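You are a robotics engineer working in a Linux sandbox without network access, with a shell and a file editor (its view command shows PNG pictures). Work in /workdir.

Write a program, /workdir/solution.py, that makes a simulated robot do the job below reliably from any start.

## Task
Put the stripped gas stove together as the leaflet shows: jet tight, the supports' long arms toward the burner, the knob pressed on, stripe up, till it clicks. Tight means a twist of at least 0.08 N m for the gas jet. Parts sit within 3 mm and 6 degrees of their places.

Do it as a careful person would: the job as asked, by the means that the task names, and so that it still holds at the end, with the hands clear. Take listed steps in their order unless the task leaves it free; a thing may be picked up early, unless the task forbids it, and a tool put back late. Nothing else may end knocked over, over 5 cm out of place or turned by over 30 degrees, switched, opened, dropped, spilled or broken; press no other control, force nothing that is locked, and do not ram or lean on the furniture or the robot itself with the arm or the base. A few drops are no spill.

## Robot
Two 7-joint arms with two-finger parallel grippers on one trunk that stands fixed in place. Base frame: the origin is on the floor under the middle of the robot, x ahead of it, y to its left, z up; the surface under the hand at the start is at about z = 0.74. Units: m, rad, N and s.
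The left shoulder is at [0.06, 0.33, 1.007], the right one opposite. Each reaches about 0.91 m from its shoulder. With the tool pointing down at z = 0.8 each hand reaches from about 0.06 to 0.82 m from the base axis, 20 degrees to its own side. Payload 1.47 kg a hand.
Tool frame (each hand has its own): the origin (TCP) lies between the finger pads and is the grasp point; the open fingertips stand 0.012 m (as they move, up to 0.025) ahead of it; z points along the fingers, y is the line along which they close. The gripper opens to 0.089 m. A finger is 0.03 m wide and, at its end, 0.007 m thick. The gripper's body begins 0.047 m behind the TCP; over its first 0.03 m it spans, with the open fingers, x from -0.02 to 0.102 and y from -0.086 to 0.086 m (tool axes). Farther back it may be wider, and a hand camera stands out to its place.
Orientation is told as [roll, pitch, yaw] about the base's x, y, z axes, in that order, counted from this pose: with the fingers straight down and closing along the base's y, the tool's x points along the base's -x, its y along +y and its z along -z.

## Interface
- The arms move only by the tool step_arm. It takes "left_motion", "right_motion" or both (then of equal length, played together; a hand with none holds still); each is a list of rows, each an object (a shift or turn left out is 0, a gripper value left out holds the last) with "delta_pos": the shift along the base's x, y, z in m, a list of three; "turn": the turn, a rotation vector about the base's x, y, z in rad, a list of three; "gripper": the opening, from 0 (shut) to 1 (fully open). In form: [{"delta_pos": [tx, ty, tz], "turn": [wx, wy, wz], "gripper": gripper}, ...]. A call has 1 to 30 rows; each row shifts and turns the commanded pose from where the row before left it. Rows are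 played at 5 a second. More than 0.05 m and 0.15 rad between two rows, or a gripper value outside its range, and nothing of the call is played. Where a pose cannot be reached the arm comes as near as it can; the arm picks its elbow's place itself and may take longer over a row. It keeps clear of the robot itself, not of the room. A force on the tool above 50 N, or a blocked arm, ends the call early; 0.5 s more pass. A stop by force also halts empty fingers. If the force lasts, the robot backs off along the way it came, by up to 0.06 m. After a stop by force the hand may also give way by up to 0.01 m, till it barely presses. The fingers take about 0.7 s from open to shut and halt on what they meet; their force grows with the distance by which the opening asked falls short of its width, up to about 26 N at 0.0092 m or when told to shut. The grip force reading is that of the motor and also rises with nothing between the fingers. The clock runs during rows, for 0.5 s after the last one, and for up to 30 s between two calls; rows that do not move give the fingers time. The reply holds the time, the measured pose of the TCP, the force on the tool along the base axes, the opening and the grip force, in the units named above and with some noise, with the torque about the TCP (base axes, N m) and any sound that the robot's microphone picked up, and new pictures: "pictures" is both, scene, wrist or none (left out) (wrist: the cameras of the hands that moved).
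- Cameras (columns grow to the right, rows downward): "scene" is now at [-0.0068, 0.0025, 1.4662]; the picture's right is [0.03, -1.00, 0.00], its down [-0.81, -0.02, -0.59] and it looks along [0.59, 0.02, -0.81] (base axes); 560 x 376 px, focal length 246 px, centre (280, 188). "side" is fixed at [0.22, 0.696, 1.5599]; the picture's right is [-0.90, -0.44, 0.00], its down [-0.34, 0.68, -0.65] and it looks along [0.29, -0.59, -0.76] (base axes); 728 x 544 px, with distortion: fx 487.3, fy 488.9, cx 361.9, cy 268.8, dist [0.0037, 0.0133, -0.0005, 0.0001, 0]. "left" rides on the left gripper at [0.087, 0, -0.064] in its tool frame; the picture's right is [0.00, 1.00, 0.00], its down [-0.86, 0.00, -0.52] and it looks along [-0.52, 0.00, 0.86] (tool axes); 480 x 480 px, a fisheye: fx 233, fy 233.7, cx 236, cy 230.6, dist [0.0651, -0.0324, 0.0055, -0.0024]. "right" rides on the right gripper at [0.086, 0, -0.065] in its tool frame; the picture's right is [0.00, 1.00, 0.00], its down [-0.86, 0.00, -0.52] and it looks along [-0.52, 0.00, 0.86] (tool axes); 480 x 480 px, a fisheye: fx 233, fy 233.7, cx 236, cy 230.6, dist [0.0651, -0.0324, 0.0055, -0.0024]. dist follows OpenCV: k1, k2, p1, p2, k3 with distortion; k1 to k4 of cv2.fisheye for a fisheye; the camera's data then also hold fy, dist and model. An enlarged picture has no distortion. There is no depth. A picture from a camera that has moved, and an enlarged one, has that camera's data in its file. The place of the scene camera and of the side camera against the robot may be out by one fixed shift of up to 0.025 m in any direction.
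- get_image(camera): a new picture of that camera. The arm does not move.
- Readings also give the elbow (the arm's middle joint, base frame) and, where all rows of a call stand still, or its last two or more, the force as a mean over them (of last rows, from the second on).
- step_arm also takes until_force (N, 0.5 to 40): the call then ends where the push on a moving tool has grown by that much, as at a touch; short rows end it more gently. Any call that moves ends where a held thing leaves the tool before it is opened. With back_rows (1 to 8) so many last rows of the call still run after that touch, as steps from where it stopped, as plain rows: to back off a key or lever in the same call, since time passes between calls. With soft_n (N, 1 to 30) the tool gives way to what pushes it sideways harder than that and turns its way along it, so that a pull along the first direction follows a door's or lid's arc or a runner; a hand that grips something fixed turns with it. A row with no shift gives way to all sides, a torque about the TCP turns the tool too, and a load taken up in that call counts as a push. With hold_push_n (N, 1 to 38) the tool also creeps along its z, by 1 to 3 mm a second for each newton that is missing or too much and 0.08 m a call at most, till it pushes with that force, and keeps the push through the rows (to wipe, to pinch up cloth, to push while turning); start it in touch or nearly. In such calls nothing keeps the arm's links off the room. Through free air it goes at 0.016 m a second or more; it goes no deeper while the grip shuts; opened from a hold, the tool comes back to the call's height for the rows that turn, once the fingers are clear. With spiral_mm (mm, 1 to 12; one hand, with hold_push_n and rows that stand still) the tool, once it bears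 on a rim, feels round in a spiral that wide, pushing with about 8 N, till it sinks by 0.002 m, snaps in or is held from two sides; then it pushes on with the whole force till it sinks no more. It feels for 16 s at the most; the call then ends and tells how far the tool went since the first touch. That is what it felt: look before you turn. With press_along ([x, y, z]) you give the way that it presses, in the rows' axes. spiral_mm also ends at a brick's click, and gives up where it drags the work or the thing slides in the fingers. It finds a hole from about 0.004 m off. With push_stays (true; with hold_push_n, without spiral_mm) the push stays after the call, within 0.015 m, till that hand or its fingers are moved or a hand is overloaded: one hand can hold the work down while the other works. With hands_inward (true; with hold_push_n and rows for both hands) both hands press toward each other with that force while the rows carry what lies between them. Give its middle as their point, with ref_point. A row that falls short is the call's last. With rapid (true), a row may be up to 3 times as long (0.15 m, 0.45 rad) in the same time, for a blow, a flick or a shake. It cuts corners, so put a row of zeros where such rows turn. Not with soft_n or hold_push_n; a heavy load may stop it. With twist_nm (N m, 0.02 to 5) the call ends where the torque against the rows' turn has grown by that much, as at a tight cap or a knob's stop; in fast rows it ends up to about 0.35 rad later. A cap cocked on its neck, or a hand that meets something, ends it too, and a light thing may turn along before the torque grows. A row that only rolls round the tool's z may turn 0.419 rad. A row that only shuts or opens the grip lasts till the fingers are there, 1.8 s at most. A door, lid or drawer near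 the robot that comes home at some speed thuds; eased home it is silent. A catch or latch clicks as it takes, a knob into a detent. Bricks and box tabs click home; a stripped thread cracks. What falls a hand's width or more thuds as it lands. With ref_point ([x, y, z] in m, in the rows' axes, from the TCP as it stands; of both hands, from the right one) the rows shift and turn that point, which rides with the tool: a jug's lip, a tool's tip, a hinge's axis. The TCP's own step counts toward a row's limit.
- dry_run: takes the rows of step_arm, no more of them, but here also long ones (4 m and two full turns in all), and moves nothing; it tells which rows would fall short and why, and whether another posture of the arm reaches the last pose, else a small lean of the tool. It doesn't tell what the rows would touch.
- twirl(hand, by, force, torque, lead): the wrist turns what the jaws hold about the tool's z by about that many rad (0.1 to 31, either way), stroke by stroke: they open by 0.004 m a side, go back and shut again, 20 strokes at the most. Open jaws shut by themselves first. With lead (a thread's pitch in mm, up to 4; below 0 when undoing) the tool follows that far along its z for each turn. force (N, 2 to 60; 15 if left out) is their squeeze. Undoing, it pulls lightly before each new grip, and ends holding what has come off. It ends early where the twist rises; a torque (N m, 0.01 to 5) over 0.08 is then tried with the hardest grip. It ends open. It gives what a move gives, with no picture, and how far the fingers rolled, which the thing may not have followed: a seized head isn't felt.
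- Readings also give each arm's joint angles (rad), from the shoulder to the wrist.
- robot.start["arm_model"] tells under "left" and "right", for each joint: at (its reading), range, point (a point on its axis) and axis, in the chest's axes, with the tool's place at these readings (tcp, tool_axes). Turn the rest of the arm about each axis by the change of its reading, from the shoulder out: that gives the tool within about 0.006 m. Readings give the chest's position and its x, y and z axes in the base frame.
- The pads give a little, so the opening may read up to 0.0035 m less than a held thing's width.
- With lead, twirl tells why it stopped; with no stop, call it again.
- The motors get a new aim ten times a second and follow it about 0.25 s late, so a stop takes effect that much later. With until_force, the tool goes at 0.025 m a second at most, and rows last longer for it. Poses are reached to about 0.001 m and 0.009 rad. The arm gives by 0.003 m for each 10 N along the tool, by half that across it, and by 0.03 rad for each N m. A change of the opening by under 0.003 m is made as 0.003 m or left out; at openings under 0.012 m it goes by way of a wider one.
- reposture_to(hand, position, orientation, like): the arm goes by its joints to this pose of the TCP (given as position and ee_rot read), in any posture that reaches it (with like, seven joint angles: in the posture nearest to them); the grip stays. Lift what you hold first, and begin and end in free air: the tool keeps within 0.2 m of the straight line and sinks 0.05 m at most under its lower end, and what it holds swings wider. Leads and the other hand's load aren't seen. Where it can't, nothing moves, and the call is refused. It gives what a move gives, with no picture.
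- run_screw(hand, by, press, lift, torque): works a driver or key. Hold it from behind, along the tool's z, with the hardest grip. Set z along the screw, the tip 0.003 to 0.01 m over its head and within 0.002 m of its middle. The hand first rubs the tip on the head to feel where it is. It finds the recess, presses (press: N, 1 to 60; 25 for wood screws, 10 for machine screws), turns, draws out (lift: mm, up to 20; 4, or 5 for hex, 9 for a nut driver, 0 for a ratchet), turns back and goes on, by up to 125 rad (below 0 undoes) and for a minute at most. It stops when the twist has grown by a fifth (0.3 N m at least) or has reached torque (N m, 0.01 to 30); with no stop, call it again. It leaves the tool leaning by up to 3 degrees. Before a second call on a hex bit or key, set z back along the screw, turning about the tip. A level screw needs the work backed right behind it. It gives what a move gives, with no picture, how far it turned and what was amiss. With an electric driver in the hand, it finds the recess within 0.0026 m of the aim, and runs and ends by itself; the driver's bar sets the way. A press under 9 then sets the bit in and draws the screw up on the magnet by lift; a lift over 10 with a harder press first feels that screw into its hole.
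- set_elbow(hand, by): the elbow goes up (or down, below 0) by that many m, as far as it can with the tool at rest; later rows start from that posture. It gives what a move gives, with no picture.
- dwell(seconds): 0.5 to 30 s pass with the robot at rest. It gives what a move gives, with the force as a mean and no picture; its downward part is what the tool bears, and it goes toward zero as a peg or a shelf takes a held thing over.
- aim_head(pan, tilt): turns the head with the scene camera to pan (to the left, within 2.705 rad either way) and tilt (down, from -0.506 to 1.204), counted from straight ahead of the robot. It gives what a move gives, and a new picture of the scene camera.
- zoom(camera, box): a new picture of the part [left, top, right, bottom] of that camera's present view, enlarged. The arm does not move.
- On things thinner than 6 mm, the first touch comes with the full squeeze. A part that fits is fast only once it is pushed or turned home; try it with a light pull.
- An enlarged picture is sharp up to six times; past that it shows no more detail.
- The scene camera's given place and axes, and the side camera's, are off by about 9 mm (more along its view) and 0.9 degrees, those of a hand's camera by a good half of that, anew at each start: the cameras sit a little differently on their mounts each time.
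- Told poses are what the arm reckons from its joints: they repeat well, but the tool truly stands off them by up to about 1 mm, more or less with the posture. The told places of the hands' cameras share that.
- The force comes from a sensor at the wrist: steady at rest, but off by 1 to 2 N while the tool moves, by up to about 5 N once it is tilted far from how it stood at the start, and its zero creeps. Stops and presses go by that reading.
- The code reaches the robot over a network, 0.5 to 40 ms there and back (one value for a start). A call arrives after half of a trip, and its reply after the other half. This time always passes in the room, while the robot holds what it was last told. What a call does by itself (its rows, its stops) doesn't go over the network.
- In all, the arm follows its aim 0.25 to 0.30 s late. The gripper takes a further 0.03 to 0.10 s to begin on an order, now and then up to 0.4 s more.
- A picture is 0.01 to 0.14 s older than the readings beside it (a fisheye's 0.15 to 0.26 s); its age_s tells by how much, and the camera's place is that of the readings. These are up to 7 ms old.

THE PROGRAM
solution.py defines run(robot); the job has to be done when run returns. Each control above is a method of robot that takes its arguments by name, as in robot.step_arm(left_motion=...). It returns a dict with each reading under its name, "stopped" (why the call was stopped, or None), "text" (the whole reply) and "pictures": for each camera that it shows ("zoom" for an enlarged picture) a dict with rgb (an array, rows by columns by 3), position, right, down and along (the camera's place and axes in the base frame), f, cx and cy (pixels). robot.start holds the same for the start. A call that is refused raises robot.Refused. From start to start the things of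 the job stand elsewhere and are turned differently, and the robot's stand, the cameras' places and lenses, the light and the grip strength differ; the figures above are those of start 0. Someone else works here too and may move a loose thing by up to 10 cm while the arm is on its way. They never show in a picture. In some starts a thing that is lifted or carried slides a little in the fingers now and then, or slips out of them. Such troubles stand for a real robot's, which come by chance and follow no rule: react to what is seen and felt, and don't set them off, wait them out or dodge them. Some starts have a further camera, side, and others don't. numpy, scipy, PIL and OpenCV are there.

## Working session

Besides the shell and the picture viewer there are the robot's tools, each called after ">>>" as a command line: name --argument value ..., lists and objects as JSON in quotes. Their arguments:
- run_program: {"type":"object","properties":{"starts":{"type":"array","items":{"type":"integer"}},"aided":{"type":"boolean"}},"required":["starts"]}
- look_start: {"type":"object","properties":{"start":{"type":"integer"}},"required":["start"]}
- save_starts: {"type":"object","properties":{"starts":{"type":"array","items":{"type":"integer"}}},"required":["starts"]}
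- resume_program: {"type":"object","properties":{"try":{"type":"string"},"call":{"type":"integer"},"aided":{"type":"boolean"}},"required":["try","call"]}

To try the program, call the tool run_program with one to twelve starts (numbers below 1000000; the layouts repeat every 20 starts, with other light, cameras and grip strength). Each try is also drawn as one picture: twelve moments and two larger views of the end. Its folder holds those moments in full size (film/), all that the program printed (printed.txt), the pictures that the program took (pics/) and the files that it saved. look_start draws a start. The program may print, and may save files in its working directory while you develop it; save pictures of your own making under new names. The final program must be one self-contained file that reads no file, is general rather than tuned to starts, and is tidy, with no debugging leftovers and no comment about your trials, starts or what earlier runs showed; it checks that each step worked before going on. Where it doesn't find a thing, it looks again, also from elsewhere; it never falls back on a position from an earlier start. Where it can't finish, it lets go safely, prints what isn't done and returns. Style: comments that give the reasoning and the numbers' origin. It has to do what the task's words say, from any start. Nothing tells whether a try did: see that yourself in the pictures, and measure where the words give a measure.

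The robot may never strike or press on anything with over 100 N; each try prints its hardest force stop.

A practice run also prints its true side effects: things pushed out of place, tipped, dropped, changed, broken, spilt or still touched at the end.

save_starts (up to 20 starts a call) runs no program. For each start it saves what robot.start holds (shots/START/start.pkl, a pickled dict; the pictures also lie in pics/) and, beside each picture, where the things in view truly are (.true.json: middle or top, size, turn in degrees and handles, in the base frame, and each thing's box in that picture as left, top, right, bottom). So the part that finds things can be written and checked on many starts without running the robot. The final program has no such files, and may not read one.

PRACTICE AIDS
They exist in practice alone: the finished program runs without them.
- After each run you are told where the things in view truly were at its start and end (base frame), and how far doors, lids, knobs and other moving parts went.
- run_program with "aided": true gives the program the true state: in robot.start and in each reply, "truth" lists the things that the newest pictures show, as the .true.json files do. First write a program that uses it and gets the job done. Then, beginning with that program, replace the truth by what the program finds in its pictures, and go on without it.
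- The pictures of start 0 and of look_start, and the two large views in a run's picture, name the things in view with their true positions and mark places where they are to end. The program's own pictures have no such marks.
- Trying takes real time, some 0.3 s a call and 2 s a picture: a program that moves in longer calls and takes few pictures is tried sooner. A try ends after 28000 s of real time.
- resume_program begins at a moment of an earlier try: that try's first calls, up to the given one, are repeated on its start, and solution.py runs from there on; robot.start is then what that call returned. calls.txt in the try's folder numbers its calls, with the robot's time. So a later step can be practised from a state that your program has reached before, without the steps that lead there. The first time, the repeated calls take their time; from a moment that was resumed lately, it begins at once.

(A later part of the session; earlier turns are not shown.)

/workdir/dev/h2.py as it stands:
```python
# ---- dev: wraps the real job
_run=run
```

```bash
cd /workdir; wc -l src/*.py dev/*.py; cat dev/mk.sh dev/mkdev.sh; cat src/a_geom.py src/b_vision.py
```

```text
   258 src/a_geom.py
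    70 src/b1_colour.py
   141 src/b2_parts.py
   249 src/b_vision.py
   176 src/c_arm.py
   203 src/d_bench.py
   185 src/e_hands.py
   183 src/f_job.py
    20 dev/e1.py
    14 dev/e2.py
    36 dev/e3.py
    35 dev/e4.py
    22 dev/e5.py
    38 dev/e6.py
    22 dev/e7.py
    48 dev/h.py
     2 dev/h2.py
    46 dev/j1.py
    34 dev/j2.py
    13 dev/k1.py
    23 dev/k2.py
    13 dev/k3.py
    10 dev/k4.py
    45 dev/m1.py
    22 dev/m2.py
    11 dev/m3.py
    26 dev/m4.py
    39 dev/m5.py
    23 dev/m6.py
    22 dev/m7.py
    31 dev/m8.py
   103 dev/meas.py
    15 dev/mont.py
   120 dev/off.py
    10 dev/t1.py
    22 dev/t10.py
    24 dev/t11.py
    28 dev/t12.py
    22 dev/t13.py
    23 dev/t14.py
    14 dev/t2.py
    49 dev/t3.py
    27 dev/t4.py
     6 dev/t5.py
    18 dev/t6.py
    20 dev/t7.py
     7 dev/t8.py
     8 dev/t9.py
    12 dev/t_ik.py
    50 dev/x2.py
   102 dev/xlib.py
  2740 total
#!/bin/bash
cd /workdir; cat src/a_geom.py src/b_vision.py src/b1_colour.py src/b2_parts.py src/c_arm.py src/d_bench.py src/e_hands.py "$@" > solution.py
python3 -c "import ast;ast.parse(open('/workdir/solution.py').read())"; python3 -m pyflakes solution.py 2>/dev/null | head
#!/bin/bash
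/workdir/dev/mk.sh src/f_job.py dev/h2.py dev/h.py dev/j2.py "$@"
import collections
import copy
import itertools
import math
from functools import cached_property

import cv2
import numpy as np
from scipy.spatial.transform import Rotation

MM = 0.001
X, Y, Z = np.eye(3)


# ---------------------------------------------------------------------------
# Frames: a pose is a 4 x 4 matrix, in metres.
# ---------------------------------------------------------------------------

def frame(rotation=None, origin=(0, 0, 0)):
    pose = np.eye(4)
    if rotation is not None:
        pose[:3, :3] = rotation
    pose[:3, 3] = origin
    return pose


def shift(x=0.0, y=0.0, z=0.0):
    return frame(origin=(x, y, z))


def turn(vector):
    return frame(Rotation.from_rotvec(vector).as_matrix())


def flat(x, y, z, yaw=0.0):
    """The pose of something that stands upright."""
    return shift(x, y, z) @ turn(Z * yaw)


def inverse(pose):
    return frame(pose[:3, :3].T, -pose[:3, :3].T @ pose[:3, 3])


def apply(pose, points):
    return np.asarray(points) @ pose[:3, :3].T + pose[:3, 3]


def moved(pose, by):
    """The pose shifted along the base's axes."""
    return frame(origin=by) @ pose


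def unit(vectors):
    return vectors / np.maximum(np.linalg.norm(vectors, axis=-1, keepdims=True), 1e-12)


def wrap(angle):
    return (angle + math.pi) % math.tau - math.pi


def yaw_of(pose):
    return math.atan2(pose[1, 0], pose[0, 0])


def turn_between(a, b):
    """The rotation vector, in base axes, that takes pose a to pose b."""
    return Rotation.from_matrix(b[:3, :3] @ a[:3, :3].T).as_rotvec()


def gap(a, b):
    """Distance and angle between two poses."""
    return np.linalg.norm(a[:3, 3] - b[:3, 3]), np.linalg.norm(turn_between(a, b))


def angle_between(a, b):
    return math.acos(np.clip(unit(a) @ unit(b), -1, 1))


def between(a, b, steps):
    """Poses along the straight line from a to b."""
    spin = turn_between(a, b)
    return [frame((turn(spin * s) @ a)[:3, :3], a[:3, 3] * (1 - s) + b[:3, 3] * s) for s in steps]


DOWN = frame(np.diag([-1.0, 1.0, -1.0]))  # the tool at roll = pitch = yaw = 0


# ---------------------------------------------------------------------------
# Kinematics, from the arm model that the robot gives at the start.
# ---------------------------------------------------------------------------

class Chain:
    def __init__(self, start, side):
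        model = start["arm_model"][side]
        chest = frame(np.transpose(start["chest axes"]), start["chest position"])
        self.rest = np.array(model["at"])
        self.low, self.high = np.transpose(model["range"])
        self.axes = unit(np.array(model["axis"]) @ chest[:3, :3].T)
        self.points = apply(chest, model["point"])
        self.tool = chest @ frame(np.transpose(model["tool_axes"]), model["tcp"])
        self.shoulder = self.points[0]

    def forward(self, q):
        """Tool poses, joint axes and joint points for n postures."""
        link = np.tile(np.eye(4), (len(q), 1, 1))
        axes, points = [], []
        for axis, point, angle in zip(self.axes, self.points, (q - self.rest).T):
            axes.append(link[:, :3, :3] @ axis)
            points.append(link[:, :3, :3] @ point + link[:, :3, 3])
            step = np.tile(np.eye(4), (len(q), 1, 1))
            step[:, :3, :3] = Rotation.from_rotvec(angle[:, None] * axis).as_matrix()
            step[:, :3, 3] = point - step[:, :3, :3] @ point
            link = link @ step
        return link @ self.tool, np.stack(axes, 1), np.stack(points, 1)

    def solve(self, poses):
        """Elbow-up postures for these tool poses, and whether each is in comfortable reach."""
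        poses = np.asarray(poses)
        aim = poses[:, :3, 3] - 0.2 * poses[:, :3, 2] - self.shoulder
        q = np.tile([0, 0.3, 0, 1.8, 0, 1.5, 0], (len(poses), 1)).astype(float)
        q[:, 0] = np.arctan2(aim[:, 1], aim[:, 0]) * self.axes[0, 2]
        for step in range(30):
            tool, axes, points = self.forward(q)
            spin = Rotation.from_matrix(poses[:, :3, :3] @ tool[:, :3, :3].transpose(0, 2, 1))
            if step == 0:
                # Start the last joint on the side of its 350 degree range that the pose needs.
                quat = spin.as_quat()
                q[:, 6] = wrap(2 * np.arctan2((quat[:, :3] * axes[:, 6]).sum(1), quat[:, 3]))
                continue
            error = np.hstack([poses[:, :3, 3] - tool[:, :3, 3], 0.3 * spin.as_rotvec()])
            jacobian = np.concatenate([np.cross(axes, tool[:, None, :3, 3] - points), 0.3 * axes], 2)
            # The spare freedom keeps the elbow up (joint 3 at zero), and swings it
            # aside only where the last joint would come near its stop.
            over = q[:, 6] - np.clip(q[:, 6], -2.68, 2.68)
            weight = np.full(q.shape, 0.02)
            weight[:, 2], weight[:, 6] = 0.05, 0.02 + 1.0 * (over != 0)
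            wish = np.zeros_like(q)
            wish[:, 2], wish[:, 6] = -0.03 * q[:, 2], -over
            normal = jacobian @ jacobian.transpose(0, 2, 1) + 0.01 * weight[:, None] * np.eye(7)
            pull = (jacobian @ error[..., None])[..., 0] + 0.01 * wish * (step < 24)
            change = np.linalg.solve(normal, pull[..., None])[..., 0]
            q += change / np.maximum(1, np.abs(change).max(1, keepdims=True) / 0.4)
        margin = [0.25, 0.25, 0.25, 0.08, 0.25, 0.25, 0.25]
        inside = ((q > self.low + margin) & (q < self.high - margin)).all(1)
        return q, inside & (np.linalg.norm(error, axis=1) < MM) & (q[:, 3] > 0.7)


# ---------------------------------------------------------------------------
# Room for the hand: things are blocks, the hand and forearm a cloud of balls.
# ---------------------------------------------------------------------------

class Block:
    """An upright box in a thing's frame, from limits in mm; round makes it a cylinder."""

    def __init__(self, xs, ys, zs, round=False, pose=None):
        limits = np.array([xs, ys, zs]) * MM
        self.pose = (np.eye(4) if pose is None else pose) @ frame(origin=limits.mean(1))
        self.half = np.abs(limits[:, 1] - limits[:, 0]) / 2
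        self.corner = self.half[:2].min() if round else 0.0

    def at(self, pose):
        block = copy.copy(self)
        block.pose = pose @ self.pose
        return block

    def distance(self, points):
        out = np.abs((points - self.pose[:3, 3]) @ self.pose[:3, :3]) - self.half
        x, y = out[..., 0] + self.corner, out[..., 1] + self.corner
        side = np.hypot(np.maximum(x, 0), np.maximum(y, 0)) + np.minimum(np.maximum(x, y), 0) - self.corner
        top = out[..., 2]
        return np.hypot(np.maximum(side, 0), np.maximum(top, 0)) + np.minimum(np.maximum(side, top), 0)

    def balls(self, pitch):
        """Points on its faces, as balls of no radius."""
        ticks = [np.linspace(-1, 1, 1 + math.ceil(2 * h / pitch)) for h in self.half]
        grid = np.stack(np.meshgrid(*ticks), -1).reshape(-1, 3)
        grid = grid[np.abs(grid).max(1) == 1]
        if self.corner:
            grid[:, :2] /= np.maximum(1, np.hypot(grid[:, 0], grid[:, 1]))[:, None]
        return np.c_[apply(self.pose, grid * self.half), np.zeros(len(grid))]

    def hides(self, eye, points, margin):
        """Whether the lines of sight from the eye to the points pass through it, grown by the margin."""
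        start = (eye - self.pose[:3, 3]) @ self.pose[:3, :3]
        way = (points - eye) @ self.pose[:3, :3] + 1e-9
        near, far = (-self.half - margin - start) / way, (self.half + margin - start) / way
        enter, leave = np.minimum(near, far).max(-1), np.maximum(near, far).min(-1)
        if self.corner:
            a, b = (way[..., :2] ** 2).sum(-1), way[..., :2] @ start[:2]
            root = np.sqrt(np.maximum(b * b - a * (start[:2] @ start[:2] - (self.corner + margin) ** 2), 0))
            enter, leave = np.maximum(enter, (-b - root) / a), np.minimum(leave, (-b + root) / a)
        return (enter < leave) & (enter < 1) & (leave > 0)

    def flanks(self, eye):
        """The two straight edges of a cylinder's outline, as seen from the eye."""
        x, y, _ = apply(inverse(self.pose), eye)
        spread = math.acos(min(1, self.corner / math.hypot(x, y)))
        heights = np.linspace(-0.75, 0.75, int(np.clip(self.half[2] / MM, 3, 16))) * self.half[2]
        points = [(self.corner * math.cos(a), self.corner * math.sin(a), z)
                  for a in math.atan2(y, x) + np.array([-spread, spread]) for z in heights]
        return np.c_[apply(self.pose, points), np.tile(self.pose[:3, 2], (len(points), 1))]


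def cylinder(radius, zs, x=0.0, y=0.0):
    return Block((x - radius, x + radius), (y - radius, y + radius), zs, round=True)


OPEN = 88.8 * MM


def tip_lead(opening):
    """How far the fingertips stand ahead of the TCP: they swing on 55 mm links, which
    gives the stated 12 mm when open and 25 mm at the most."""
    return math.sqrt((55 * MM) ** 2 - (opening / 2 - 8.9 * MM) ** 2) - 30 * MM


def finger_blocks(opening):
    """Plates, their ribs and the knuckles, in the tool's frame."""
    h, tip = opening / 2 / MM, tip_lead(opening) / MM
    blocks = []
    for s in (-1, 1):
        blocks += [Block((-15.5, 15.5), (s * h, s * (h + 7.7)), (tip - 44, tip)),
                   Block((-8, 8), (s * h, s * (h + 14)), (tip - 44, tip - 16)),
                   Block((-19, 19), (s * (h + 1), s * (h + 24)), (tip - 62, tip - 42)),
                   Block((-20, 20), (s * (h / 2), s * (h + 42)), (-80, tip - 60))]
    return blocks


BODY = [Block((-20, 102), (-45, 45), (-77, -47)), Block((-45, 102), (-55, 55), (-125, -70))]
PALM = Block((-40, 32), (-48, 48), (-130, -47))  # the part of the body that the camera sees
HAND_BOX = Block((-60, 105), (-90, 90), (-330, 25))  # all of it, with the wrist


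def hand_balls(opening):
    """The gripper with its camera and wrist, in the tool's frame."""
    fingers = [block.balls(5 * MM if i % 4 < 2 else 12 * MM) for i, block in enumerate(finger_blocks(opening))]
    wrist = [(0, 0, z, 0.055) for z in np.arange(-0.13, -0.3, -0.03)]
    return np.vstack(fingers + [block.balls(25 * MM) for block in BODY] + [wrist])


def clearance(balls, blocks):
    """For n clouds of balls (x, y, z, radius), the distance to each block, up to 50 mm."""
    room = np.full((len(balls), len(blocks)), 0.05)
    reach = 0.05 + balls[..., 3:]
    low, high = (balls[..., :3] - reach).min(1), (balls[..., :3] + reach).max(1)
    for k, block in enumerate(blocks):
        span = np.abs(block.pose[:3, :3]) @ block.half
        near = ((block.pose[:3, 3] + span > low) & (block.pose[:3, 3] - span < high)).all(1)
        if near.any():
            room[near, k] = np.minimum(0.05, (block.distance(balls[near, :, :3]) - balls[near, :, 3]).min(1))
    return room


def carried(poses, balls):
    """The cloud of balls at each of n poses."""
    poses = np.asarray(poses)
    points = balls[:, :3] @ poses[:, :3, :3].transpose(0, 2, 1) + poses[:, None, :3, 3]
    return np.concatenate([points, np.broadcast_to(balls[:, 3:], (*points.shape[:2], 1))], 2)


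# ---------------------------------------------------------------------------
# Seeing: a shape is a set of edges, matched to the edges of a picture.
# Edges are rows of (point, tangent); they are written down in mm.
# ---------------------------------------------------------------------------

def ring(radius, z, x=0.0, y=0.0):
    a = np.linspace(0, math.tau, int(np.clip(3 * radius, 12, 48)), endpoint=False)
    points = np.c_[x + radius * np.cos(a), y + radius * np.sin(a), z + 0 * a]
    return np.c_[points * MM, -np.sin(a), np.cos(a), 0 * a]


def line(*corners):
    """Edges from corner to corner, sampled clear of the rounded corners."""
    rows = []
    for a, b in zip(np.array(corners[:-1], float), np.array(corners[1:], float)):
        length = np.linalg.norm(b - a)
        trim = min(0.3, 0.06 + 1.2 / length)
        for s in np.linspace(trim, 1 - trim, int(np.clip(1.4 * math.sqrt(length), 3, 18))):
            rows.append([*(a + (b - a) * s) * MM, *(b - a) / length])
    return np.array(rows)


def rectangle(xs, ys, z):
    return line(*[(xs[i], ys[j], z) for i, j in ((0, 0), (1, 0), (1, 1), (0, 1), (0, 0))])


def placed(pose, edges):
    return np.c_[apply(pose, edges[:, :3]), edges[:, 3:] @ pose[:3, :3].T]


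class Shape:
    """Edges; solids that hide some of them; cylinders whose flanks show; and spots of known colour."""

    def __init__(self, edges, solids=(), flanks=(), spots=None):
        self.edges, self.solids, self.flanks = np.vstack(edges), list(solids), list(flanks)
        self.spots = {colour: np.array(points) * MM for colour, points in (spots or {}).items()}
        self.middle = (self.edges[:, :3].min(0) + self.edges[:, :3].max(0)) / 2
        self.radius = np.linalg.norm(self.edges[:, :3] - self.middle, axis=1).max()

    def outline(self, pose, eye):
        """The edges, in the shape's frame, that it doesn't itself hide from the eye."""
        eye = apply(inverse(pose), eye)
        edges = np.vstack([self.edges] + [block.flanks(eye) for block in self.flanks])
        for block in self.solids + self.flanks:
            edges = edges[~block.hides(eye, edges[:, :3], -0.3 * MM)]
        return edges


class View:
    """A pinhole picture with its camera's pose; cover lists blocks that stand in its way."""

    def __init__(self, rgb, camera, focal, centre, cover=()):
        self.rgb, self.camera, self.focal, self.cover = rgb, camera, focal, list(cover)
        self.centre = np.array(centre) - 0.5  # given from the picture's corner, not its first pixel
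        self.eye = camera[:3, 3]
        self.size = np.array(rgb.shape[1::-1])
        self.valid = np.ones(rgb.shape[:2], bool)

    def unhidden(self, blocks):
        """The pixels that show something, and none of these blocks."""
        pixels = np.stack(np.meshgrid(*[np.arange(2, n, 4.0) for n in self.size]), -1)
        ends, hidden = self.eye + self.rays(pixels), np.zeros(pixels.shape[:2], bool)
        for block in blocks:
            hidden |= block.hides(self.eye, ends, 2 * MM)
        return self.valid & (cv2.resize(hidden.astype(np.uint8), self.valid.shape[::-1], interpolation=cv2.INTER_NEAREST) == 0)

    def project(self, points):
        local = (points - self.eye) @ self.camera[:3, :3]
        return self.centre + self.focal * local[..., :2] / np.maximum(local[..., 2:], MM)

    def rays(self, pixels):
        local = np.concatenate([(pixels - self.centre) / self.focal, np.ones_like(pixels[..., :1])], -1)
        return local @ self.camera[:3, :3].T

    def shows(self, points):
        pixels = self.project(points)
        seen = ((pixels > 3) & (pixels < self.size - 4)).all(-1)
        columns, rows = (pixels * seen[:, None]).astype(int).T
        seen &= self.valid[rows, columns]
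        for block in self.cover:
            seen &= ~block.hides(self.eye, points, 0.6 * MM)
        return seen

    def normals(self, edges):
        """Where the edges lie in the picture, and the directions across them."""
        pixels = self.project(edges[:, :3])
        along = unit(self.project(edges[:, :3] + 0.1 * MM * edges[:, 3:]) - pixels)
        return pixels, np.c_[-along[:, 1], along[:, 0]]

    @cached_property
    def gradient(self):
        smooth = cv2.GaussianBlur(self.rgb.astype(np.float32), (0, 0), 0.9)
        return cv2.Scharr(smooth, -1, 1, 0) / 32, cv2.Scharr(smooth, -1, 0, 1) / 32

    @cached_property
    def faint(self):
        """The weakest slope that counts as an edge: well over this picture's grain."""
        return max(1.0, 2.2 * float(np.median(np.linalg.norm(self.gradient[0][::4, ::4], axis=2))))

    @cached_property
    def edge_distance(self):
        """For each of 12 directions, every pixel's distance to the nearest edge that faces that way."""
        gx, gy = self.gradient
        strongest = (gx * gx + gy * gy).argmax(2)[..., None]
        gx, gy = (np.take_along_axis(g, strongest, 2)[..., 0] for g in (gx, gy))
        found = cv2.Canny((16 * gx).astype(np.int16), (16 * gy).astype(np.int16),
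                          16 * self.faint, 32 * self.faint, L2gradient=True) > 0
        facing = np.arctan2(gy, gx) * 12 / math.pi
        return np.array([cv2.distanceTransform(1 - (found & (np.abs((facing - k + 6) % 12 - 6) < 1.3)).astype(np.uint8),
                                               cv2.DIST_L2, 3) for k in range(12)])

    def nearest_edges(self, edges, reach):
        """Look across each model edge, reach pixels either way, for the picture's edge."""
        pixels, across = self.normals(edges)
        steps = np.arange(-reach - 0.5, reach + 0.6, 0.5)
        at = (pixels[:, None] + across[:, None] * steps[:, None]).astype(np.float32)
        gx, gy = (cv2.remap(g, at[..., 0], at[..., 1], cv2.INTER_LINEAR) for g in self.gradient)
        nx, ny = across[:, 0, None, None], across[:, 1, None, None]
        slope, aslant = np.linalg.norm(gx * nx + gy * ny, axis=2), np.linalg.norm(gy * nx - gx * ny, axis=2)
        middle = slope[:, 1:-1]
        peak = (middle >= slope[:, :-2]) & (middle > slope[:, 2:]) & (middle > 1.5 * self.faint) & (middle > 2 * aslant[:, 1:-1])
        merit = peak * np.sqrt(middle) * np.exp(-1.5 * (steps[1:-1] / reach) ** 2)
        row, best = np.arange(len(edges)), merit.argmax(1)
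        a, b, c = (slope[row, best + k] for k in range(3))
        offset = steps[best + 1] + 0.25 * (a - c) / np.minimum(a - 2 * b + c, -1e-6)
        return pixels + across * offset[:, None], across, merit[row, best] > 0

    def pixel(self, point):
        """The size of a pixel at that point."""
        return max(float((point - self.eye) @ self.camera[:3, 2]), 0.02) / self.focal


def edge_scores(shape, pose, offsets, views, slack):
    """How well the outline, shifted by each offset, lies on edges: 0 to 1."""
    total, count = np.zeros(len(offsets)), np.zeros(len(offsets))
    for view in views:
        edges = placed(pose, shape.outline(pose, view.eye - offsets.mean(0)))
        for block in view.cover:
            edges = edges[~block.hides(view.eye - offsets.mean(0), edges[:, :3], MM)]
        edges = edges[::1 + len(edges) // 120]
        across = view.normals(edges + np.r_[offsets.mean(0), 0, 0, 0])[1]
        facing = np.rint(np.arctan2(across[:, 1], across[:, 0]) * 12 / math.pi).astype(int) % 12
        pixels = np.rint(view.project(edges[:, :3] + offsets[:, None])).astype(int)
        inside = ((pixels >= 0) & (pixels < view.size)).all(2)
        pixels *= inside[..., None]
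        reach = 1.5 + slack / view.pixel(pose[:3, 3] + offsets.mean(0))
        near = np.maximum(0, 1 - (view.edge_distance[facing, pixels[..., 1], pixels[..., 0]] / reach) ** 2)
        total += (near * inside).sum(1)
        count += inside.sum(1)
    return total / np.maximum(count, max(1, 0.8 * count.max()))


def grid(reach, step, axes=(X, Y)):
    ticks = np.arange(-math.ceil(reach / step), math.ceil(reach / step) + 1) * step
    return np.stack(np.meshgrid(*[ticks] * len(axes)), -1).reshape(-1, len(axes)) @ np.array(axes)


def search(shape, poses, views, reach, step, axes=(X, Y)):
    """The best match among these poses, each shifted over a grid; then again on finer grids."""
    while True:
        offsets = grid(reach, step, axes)
        scores = np.array([edge_scores(shape, pose, offsets, views, step) for pose in poses])
        which, where = np.unravel_index(scores.argmax(), scores.shape)
        best = moved(poses[which], offsets[where])
        if step < 0.7 * MM:
            return best
        poses = [moved(pose, offsets[where]) for pose in poses]
        reach, step = 1.5 * step, step / 2


def refine(shape, pose, views, spread, axes=np.eye(3), reach=1.2 * MM):
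    """Fit the pose to the edges near it. spread is how far it may be out in its three
    shifts and three turns about the given axes. Returns the pose and the share of
    the visible outline that was found."""
    centre = apply(pose, shape.middle)
    pivot = frame(axes, centre)

    def posed(change):
        return pivot @ shift(*change[:3]) @ turn(change[3:]) @ inverse(pivot) @ pose

    change, spread, share = np.zeros(6), np.array(spread, float), 0.0
    for scale in (1, 0.7, 0.45, 0.3, 0.2):
        matches, visible = [], 0
        for view in views:
            edges = shape.outline(posed(change), view.eye)
            edges = edges[view.shows(apply(posed(change), edges[:, :3]))]
            if len(edges):
                pixels = max(2.0, scale * reach / view.pixel(centre))
                at, across, found = view.nearest_edges(placed(posed(change), edges), pixels)
                matches.append((view, edges[found, :3], at[found], across[found]))
                visible += len(edges)
        if sum(len(match[1]) for match in matches) < 12:
            return pose, 0.0

        def misses(change):
            return np.concatenate([((view.project(apply(posed(change), points)) - at) * across).sum(1)
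                                   for view, points, at, across in matches])

        for _ in range(3):
            miss = misses(change)
            slopes = np.array([(misses(change + 1e-5 * e) - miss) / 1e-5 for e in np.eye(6)])
            # Robust weights; neighbouring samples err together, so each counts as 1.5 px unsure.
            weights = 1 / (1 + (miss / max(0.7, pixels / 4)) ** 2) / 1.5 ** 2
            change = change - np.linalg.solve(slopes * weights @ slopes.T + np.diag(spread ** -2),
                                              slopes * weights @ miss + change * spread ** -2)
        share = (np.abs(misses(change)) < 1.5).sum() / visible
    return posed(change), share


# The hand camera's drawn place in the tool's frame; it really sits up to 10 mm off.
MOUNT = frame(np.array([Y, unit(np.array([-0.856, 0, -0.517])), unit(np.array([-0.517, 0, 0.856]))]).T,
              (0.0863, 0, -0.0654))

# The open fingers' outline from that camera: the plate's outer side and end, the pad's
# end and far side, and the rib.
FINGERS = Shape([line(*[(x, side * (44.4 + y), z) for x, y, z in ends]) for side in (-1, 1) for ends in (
    ((15, 7.74, 9.5), (15, 7.74, 2)), ((15, 7.74, 2), (15, 7.74, -5)), ((15, 2, 10.9), (15, 7, 10.9)),
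    ((11, 0.3, 11.4), (0, 0.3, 11.4)), ((0, 0.3, 11.4), (-11, 0.3, 11.4)),
    ((-15.2, 0.3, 7), (-15.2, 0.3, -10)), ((-15.2, 0.3, -10), (-15.2, 0.3, -26)),
    ((8, 14, -7), (8, 14, -24)))])
FINGER_BOXES = ([85, 265, 185, 365], [295, 265, 395, 365])


def find_mount(pictures):
    """The camera's true place in the tool's frame, from enlarged pictures of the fingers."""
    views = [View(p["rgb"], MOUNT, p["f"], (p["cx"], p["cy"])) for p in pictures]
    pose = search(FINGERS, [np.eye(4)], views, 14 * MM, 2 * MM, (X, Y, Z))
    pose, share = refine(FINGERS, pose, views, [5 * MM] * 3 + [0.01] * 3)
    return inverse(pose) @ MOUNT, share


def fisheye_pixels(lens, local):
    """Where points, given in the camera's frame, fall in the hand camera's own picture."""
    radius = np.maximum(np.hypot(local[..., 0], local[..., 1]), 1e-9)
    angle = np.arctan2(radius, local[..., 2])
    bent = angle * np.polyval([*lens["dist"][::-1], 1], angle ** 2) / radius
    return np.stack([lens["cx"] + lens["f"] * local[..., 0] * bent, lens["cy"] + lens["fy"] * local[..., 1] * bent], -1)


def straightened(picture, camera, axes, focal, size, cover):
    """A fisheye picture redrawn as a pinhole camera with other axes would show it."""
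    view = View(np.zeros((size, size, 3), np.uint8), frame(axes, camera[:3, 3]), focal, (size / 2, size / 2), cover)
    rays = view.rays(np.stack(np.meshgrid(np.arange(size), np.arange(size)), -1).astype(float))
    at = (fisheye_pixels(picture, rays @ camera[:3, :3]) - 0.5).astype(np.float32)
    view.rgb = cv2.remap(picture["rgb"], at[..., 0], at[..., 1], cv2.INTER_CUBIC)
    view.valid = (np.linalg.norm(at - 240, axis=2) < 262) & (np.abs(at - 240).max(2) < 238)
    return view
```

```bash
cd /workdir; cat src/b1_colour.py src/b2_parts.py
```

```text
# ---------------------------------------------------------------------------
# Finding a thing anywhere on the bench: its spots of known colour are slid over
# a wide picture. Colours are logs of ratios to the bench's own wood, which
# cancels each camera's brightness and cast.
# ---------------------------------------------------------------------------

COLOURS = {  # limits of: lightness, blue over red, green over red
    "wood": ((-0.8, 0.5), (-0.25, 0.2), (-0.08, 0.09)),
    "gold": ((-1.0, 0.7), (-0.4, 0.2), (-0.09, 0.1)),
    "brown": ((-2.2, -0.35), (-0.3, 0.45), (-0.4, 0.04)),
    "bench": ((-1.6, 0.5), (-0.3, 0.25), (-0.3, 0.08)),  # wood or brown
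    "black": ((-5, -0.6), (-0.05, 2), (0.0, 1)),
    "grey": ((-1.2, 1.0), (0.2, 2), (0.05, 1)),
    "white": ((-0.7, 1.2), (0.12, 2), (0.02, 1)),
    "brass": ((-1.6, 0.8), (-3, -0.25), (-0.4, 0.2)),
}


def likenesses(view):
    """For each colour, how much each pixel is like it: 0 to 1."""
    rgb = cv2.GaussianBlur(view.rgb.astype(np.float32), (0, 0), 0.7)
    r, g, b = np.moveaxis(rgb, 2, 0)
    woody = rgb[view.valid & (b > 0.35 * r) & (b < 0.75 * r) & (g > 0.68 * r) & (g < 0.98 * r) & (r > 60)]
    wood = np.median(woody[woody[:, 0] >= np.percentile(woody[:, 0], 30)], 0) if len(woody) else np.full(3, 128)
    r, g, b = np.moveaxis(np.log((rgb + 6) / (wood + 6)), 2, 0)
    features = (((r + g + b) / 3, 0.3), (b - r, 0.2), (g - r, 0.08))
    return {colour: np.prod([np.clip(0.5 + np.minimum(value - low, high - value) / soft, 0, 1)
                                          for (value, soft), (low, high) in zip(features, limits)], 0)
            for colour, limits in COLOURS.items()}


def proposals(kind, view, likeness, free, count):
    """The likeliest poses, with scores, among the free pixels around the spot under the camera."""
    step = float(np.clip(kind.shape.radius / 12, 2 * MM, 4 * MM))
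    half = round((0.25 + kind.shape.radius) / step)  # small things are only made out from close by
    pad = math.ceil(max(np.hypot(*spots.T[:2]).max() for spots in kind.shape.spots.values()) / step)
    turns = 1 if kind.ways == 0 else int(np.clip(pad * 3, 24, 90)) // kind.ways
    rasters, found = {}, []

    def raster(colour, z):
        """The colour's likeness, and whether it is seen, over the level plane at that height."""
        if (colour, z) not in rasters:
            corner = np.array([*view.eye[:2] - (half + pad) * step, z])
            local = np.array([step * Y, step * X, corner - view.eye]) @ view.camera[:3, :3]
            warp = np.array([[view.focal, 0, view.centre[0]], [0, view.focal, view.centre[1]], [0, 0, 1]]) @ local.T
            rasters[colour, z] = cv2.warpPerspective(
                np.dstack([likeness[colour] * free, free]).astype(np.float32), warp, (2 * (half + pad) + 1,) * 2,
                flags=cv2.INTER_LINEAR | cv2.WARP_INVERSE_MAP)
        return rasters[colour, z]

    for height in kind.heights:
        best, yaws = np.zeros((2, 2 * half + 1, 2 * half + 1), np.float32)
        for yaw in np.arange(turns) * math.tau / turns / max(1, kind.ways):
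            score = 1.0
            for colour, spots in kind.shape.spots.items():
                total = np.zeros((*best.shape, 2), np.float32)
                for x, y, z in apply(flat(0, 0, TABLE + height, yaw), spots):
                    i, j = pad + round(x / step), pad + round(y / step)
                    total += raster(colour, round(z, 3))[i:i + len(best), j:j + len(best)]
                score = score * total[..., 0] / np.maximum(total[..., 1], 0.8 * len(spots))
            yaws[score > best] = yaw
            best = np.maximum(best, score)
        for _ in range(count):
            i, j = np.unravel_index(best.argmax(), best.shape)
            place = view.eye[:2] + (np.array([i, j]) - half) * step
            found.append((float(best[i, j]), flat(*place, TABLE + height, float(yaws[i, j]))))
            cv2.circle(best, (int(j), int(i)), max(6, pad // 2), 0, -1)
    return sorted(found, key=lambda entry: -entry[0])


# ---------------------------------------------------------------------------
# The things. Sizes are in mm, measured in close pictures from several sides. Each
# frame has z up from the thing's foot; the stove's lies under the stud, with x toward
# the canister bay and the front panel toward -y.
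# ---------------------------------------------------------------------------

TABLE = 0.74
TRAY = 8 * MM  # the thickness of the wooden board, rack and rest that small parts stand on
FACE_FRONT = turn(X * math.pi / 2)  # lays a shape's z axis along -y


def circle(radius, z, count):
    return [(radius * math.cos(a), radius * math.sin(a), z) for a in (np.arange(count) + 0.5) * math.tau / count]


def mirrored(*points):
    return sorted({(i * x, j * y, z) for x, y, z in points for i in (-1, 1) for j in (-1, 1)})


class Kind:
    """A sort of thing: its looks, its bulk, the heights at which it may stand, how many
    ways round it is the same (0: it is round), and how many its colours alone can't tell apart."""

    def __init__(self, shape, blocks, heights=(0.0,), ways=1, guises=1):
        self.shape, self.blocks, self.heights, self.ways, self.guises = shape, blocks, heights, ways, guises

    @cached_property
    def balls(self):
        return np.vstack([block.balls(max(6 * MM, block.half.max() / 5)) for block in self.blocks])

    def turns(self, slack, guises=1):
        """Turns to try in a search: as far as the slack goes at its rim, in steps of 3 mm there."""
        if self.ways == 0:
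            return [np.eye(4)]
        step = min(0.1, 3 * MM / self.shape.radius)
        count = min(math.ceil(slack / (3 * MM)), math.ceil(0.4 / step))
        return [turn(Z * (math.tau * i / guises + step * k)) for i in range(guises) for k in range(-count, count + 1)]


STOVE_WALLS = [Block((-147, -103), (-131, 131), (0, 78)), Block((103, 121), (-131, 131), (0, 78)),
               Block((-147, 121), (103, 131), (0, 78)), Block((-147, 121), (-131, -103), (0, 78)),
               Block((185.4, 188.4), (-131, 131), (0, 78)),
               Block((121, 188), (123, 131), (0, 78)), Block((121, 188), (-131, -123), (0, 78))]
BURNER_SEAT = [line(*[(14 * math.sin(a), 14 * math.cos(a), 30.1) for a in np.arange(7) * math.pi / 3]),
               ring(6.5, 40.0, x=41), ring(10.25, 41.1, x=41)]
BAY_RIM = [rectangle((121, 185.4), (-123, 123), 77.8), line((188.3, -130, 77.8), (188.3, 130, 77.8))]
STOVE = Kind(
    Shape([rectangle((-103, 103), (-103, 103), 77.8)] + BAY_RIM + BURNER_SEAT, STOVE_WALLS,
          spots={"brass": circle(6, 30, 4), "grey": circle(32, 18, 6) + circle(58, 18, 8),
                 "gold": [(x, y, 78) for x in (-120, -60, 0, 60, 112) for y in (-116, 116)]
                 + [(x, y, 78) for x in (-120, 112) for y in (-60, 0, 60)]}),
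    STOVE_WALLS + [Block((-147, 188), (-131, 131), (0, 24)), cylinder(10.3, (0, 41.5), x=41),
                   Block((96, 117), (-146, -130), (54, 66))], guises=4)  # the last block is the lock lever

JET = Kind(
    Shape([ring(4, 18), ring(8, 13.9), ring(7.8, 0)], [cylinder(5.5, (0, 16))], [cylinder(8, (0, 13.9))],
          spots={"brass": circle(3, 17, 5), "bench": circle(17, 9, 8)}),
    [cylinder(8, (0, 18))], (TRAY, 0), ways=0)

IGNITER = Kind(
    Shape([ring(3.5, 58), ring(6, 55)], [], [cylinder(6, (20, 55)), cylinder(1, (58, 65))],
          spots={"white": [(0, 0, z) for z in (26, 33, 40, 47, 54)], "brown": circle(11, 8, 6)}),
    [cylinder(6, (0, 65))], (TRAY,), ways=0)

SLOTS = [turn(Z * (k + 0.5) * math.pi / 2) @ shift(90.8 * MM, 0, 2 * MM) for k in range(4)]
SLOT_EDGES = np.vstack([rectangle((-16.7, 16.7), (-6.6, 6.6), 13.3),
                        line((-13, -3.7, 13.3), (13, -3.7, 13.3)), line((-13, 3.7, 13.3), (13, 3.7, 13.3))])
PAN_WALLS = [Block((-110, 110), (98.5, 110), (22, 27)).at(turn(Z * k * math.pi / 2)) for k in range(4)]
PAN = Kind(
    Shape([rectangle((-110, 110), (-110, 110), 27), ring(25.6, 15.6), ring(8.4, 1, x=41)]
          + [placed(slot, SLOT_EDGES) for slot in SLOTS], PAN_WALLS + [cylinder(25.6, (0, 15.6))],
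          spots={"black": circle(60, 2, 8) + mirrored((103, 0, 27), (0, 103, 27), (103, 103, 27), (103, 50, 27), (50, 103, 27)),
                 "bench": [(41 + x, y, 0) for x, y, _ in circle(3, 0, 4)] + mirrored((122, 60, 27), (60, 122, 27))}),
    PAN_WALLS + [Block((-95, 95), (-95, 95), (0, 2)), cylinder(25.6, (0, 15.6))]
    + [Block((-17, 17), (-7, 7), (0, 13.5)).at(slot) for slot in SLOTS], guises=4)

CUP = Kind(
    Shape([ring(27.5, 50.9), ring(25, 50.9), ring(8.6, 44.4), ring(28, 39.7), ring(14, 0)],
          [cylinder(27.8, (39.7, 44.4))], [cylinder(14, (0, 39.7)), cylinder(28, (39.7, 44.4))],
          spots={"grey": circle(15, 47, 6) + circle(23, 50, 8), "black": [(0, 0, 44)], "bench": circle(38, 46, 10)}),
    [cylinder(28, (39, 51)), cylinder(14, (0, 39))], ways=0)

CROWN = Kind(
    Shape([ring(28.9, 16), ring(19.5, 16), ring(29, 10.8), ring(29, 6.2)], [cylinder(29, (6, 16))],
          spots={"brass": circle(24, 15, 14), "bench": circle(7, 8, 4) + circle(38, 10, 8)}),
    [cylinder(29, (6, 16)), cylinder(23, (0, 6))], (TRAY, 0), ways=0)

CAP = Kind(
    Shape([ring(29.5, 13.8), ring(29.5, 5.8)], [cylinder(29.5, (5.8, 13.8))],
          spots={"black": circle(10, 16, 4) + circle(24, 14, 10), "bench": circle(38, 10, 14)}),
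    [cylinder(29.5, (6, 17)), cylinder(17.5, (0, 6))], ways=0)

# A support's frame is under the middle of its tang, with the long arm toward -x.
SUPPORT_PROFILE = ((-12.8, 15), (-12.8, 34.1), (-45.9, 43.2), (-45.9, 48.6), (25.3, 48.6), (28.2, 54.6),
                   (31.8, 54.6), (31.8, 41), (12.8, 34.1), (12.8, 15))
SUPPORT = Kind(
    Shape([line(*[(x, y, z) for x, z in SUPPORT_PROFILE]) for y in (-1.9, 1.9)]
          + [line((x, -1.9, z), (x, 1.9, z)) for x, z in SUPPORT_PROFILE[2:8]],
          [Block((-45.9, 31.8), (-1.9, 1.9), (43.2, 48.6)), Block((-12.8, 12.8), (-1.9, 1.9), (0, 45)),
           Block((-29, 24), (-1.9, 1.9), (38.6, 45)), Block((28.2, 31.8), (-1.9, 1.9), (41, 54.6))]),
    [Block((-46, 32), (-2, 2), (38, 49)), Block((-13, 13), (-2, 2), (0, 40)), Block((26, 32), (-2, 2), (48, 55))],
    (TRAY,), guises=2)
RACK_SLOTS = [shift(0, y * MM, TRAY) for y in (-60, -20, 20, 60)]
RACK = Kind(
    Shape([rectangle((-35, 35), (-77.6, 77.6), 7.2)]  # its base; then each slot's cheeks and its support's top
          + [placed(slot, line((-x, side * y, z), (x, side * y, z))) for slot in RACK_SLOTS for side in (-1, 1)
             for x, y, z in ((20, 10.5, 13.4), (25, 1.9, 48.6))],
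          spots={"brown": circle(5, 12, 3) + mirrored((27, 0, 8), (27, 40, 8), (27, 72, 8), (0, 40, 8), (0, 73, 8)),
                 "wood": mirrored((46, 0, 4), (46, 40, 4), (46, 75, 4), (0, 90, 4), (25, 90, 4))}),
    [Block((-35, 35), (-78, 78), (0, 8)), Block((-22, 22), (-70, 70), (0, 22))], ways=2)

COVER = Kind(
    Shape([rectangle((-34.9, 34.9), (-130.1, 130.1), 9.9), rectangle((-6.85, 6.85), (-27.8, 27.8), 23.4),
           rectangle((-6.7, 6.7), (-27.4, 27.4), 9.9)], [Block((-6.5, 6.5), (-27.3, 27.3), (9, 23.4))],
          spots={"black": [(0, y, 22) for y in (0, -10, 10, -22, 22)],
                 "gold": mirrored((22, 0, 10), (22, 25, 10), (0, 45, 10), (22, 70, 10), (22, 115, 10))}),
    [Block((-35, 35), (-130, 130), (0, 10)), Block((-7, 7), (-28, 28), (10, 25))], ways=2)

# The knob's frame is on its axis, in its back face; the bar with the stripe is toward -y.
KNOB = Kind(
    Shape([placed(FACE_FRONT, np.vstack(
        [ring(19.9, 0), ring(19.9, 16), ring(18, 18), rectangle((-1.4, 1.4), (2.8, 16.4), 29.3),
         line((-1.4, 18.9, 19.9), (1.4, 18.9, 19.9), (1.4, 18.9, 26.6), (-1.4, 18.9, 26.6), (-1.4, 18.9, 19.9))]
        + [line((x, 16.4, 19), (x, 16.4, 27)) for x in (-4.6, 4.6)]))],
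          [Block((-4.5, 4.5), (-28.5, -17), (-17, 17))], [cylinder(19.9, (0, 16)).at(FACE_FRONT)],
          spots={"black": [(x, -8, z) for x, z in ((0, 15), (-10, 10), (10, 10), (0, 5))] + [(0, -24, 5)],
                 "brown": [(x, y, -20) for x in (-26, 26) for y in (-28, -9, 10)],
                 "wood": [(x, y - 9, -24) for x, y, _ in mirrored((42, 0, 0), (42, 25, 0), (20, 38, 0))]}),
    [Block((-20, 20), (-18, 0), (-20, 20)), Block((-5, 5), (-29.3, -18), (-18, 18))], (TRAY + 20 * MM,), guises=2)

# A leaflet is a 420 x 323 mm card that leans back at 55 degrees; its frame is on its lower edge.
LEAN = turn(X * math.radians(55))
LEAFLET = Kind(
    Shape([placed(LEAN, rectangle((-210, 210), (0, 323), 0))],
          spots={"white": apply(LEAN, [(x, 7, 0) for x in (0, -50, 50, -100, 100, -150, 150, -195, 195)]
                                + [(x, y, 0) for x in (-205, 205) for y in (50, 110, 170, 230, 300)]),
                 "bench": [(x, -12, 0) for x in (-200, -120, -40, 40, 120, 200)]
                 + [(x, y, 0) for x in (-228, 228) for y in (0, 15)]}),
    [Block((-210, 210), (0, 323), (-10, 0)).at(LEAN), Block((-210, 210), (100, 193), (0, 140))])
```

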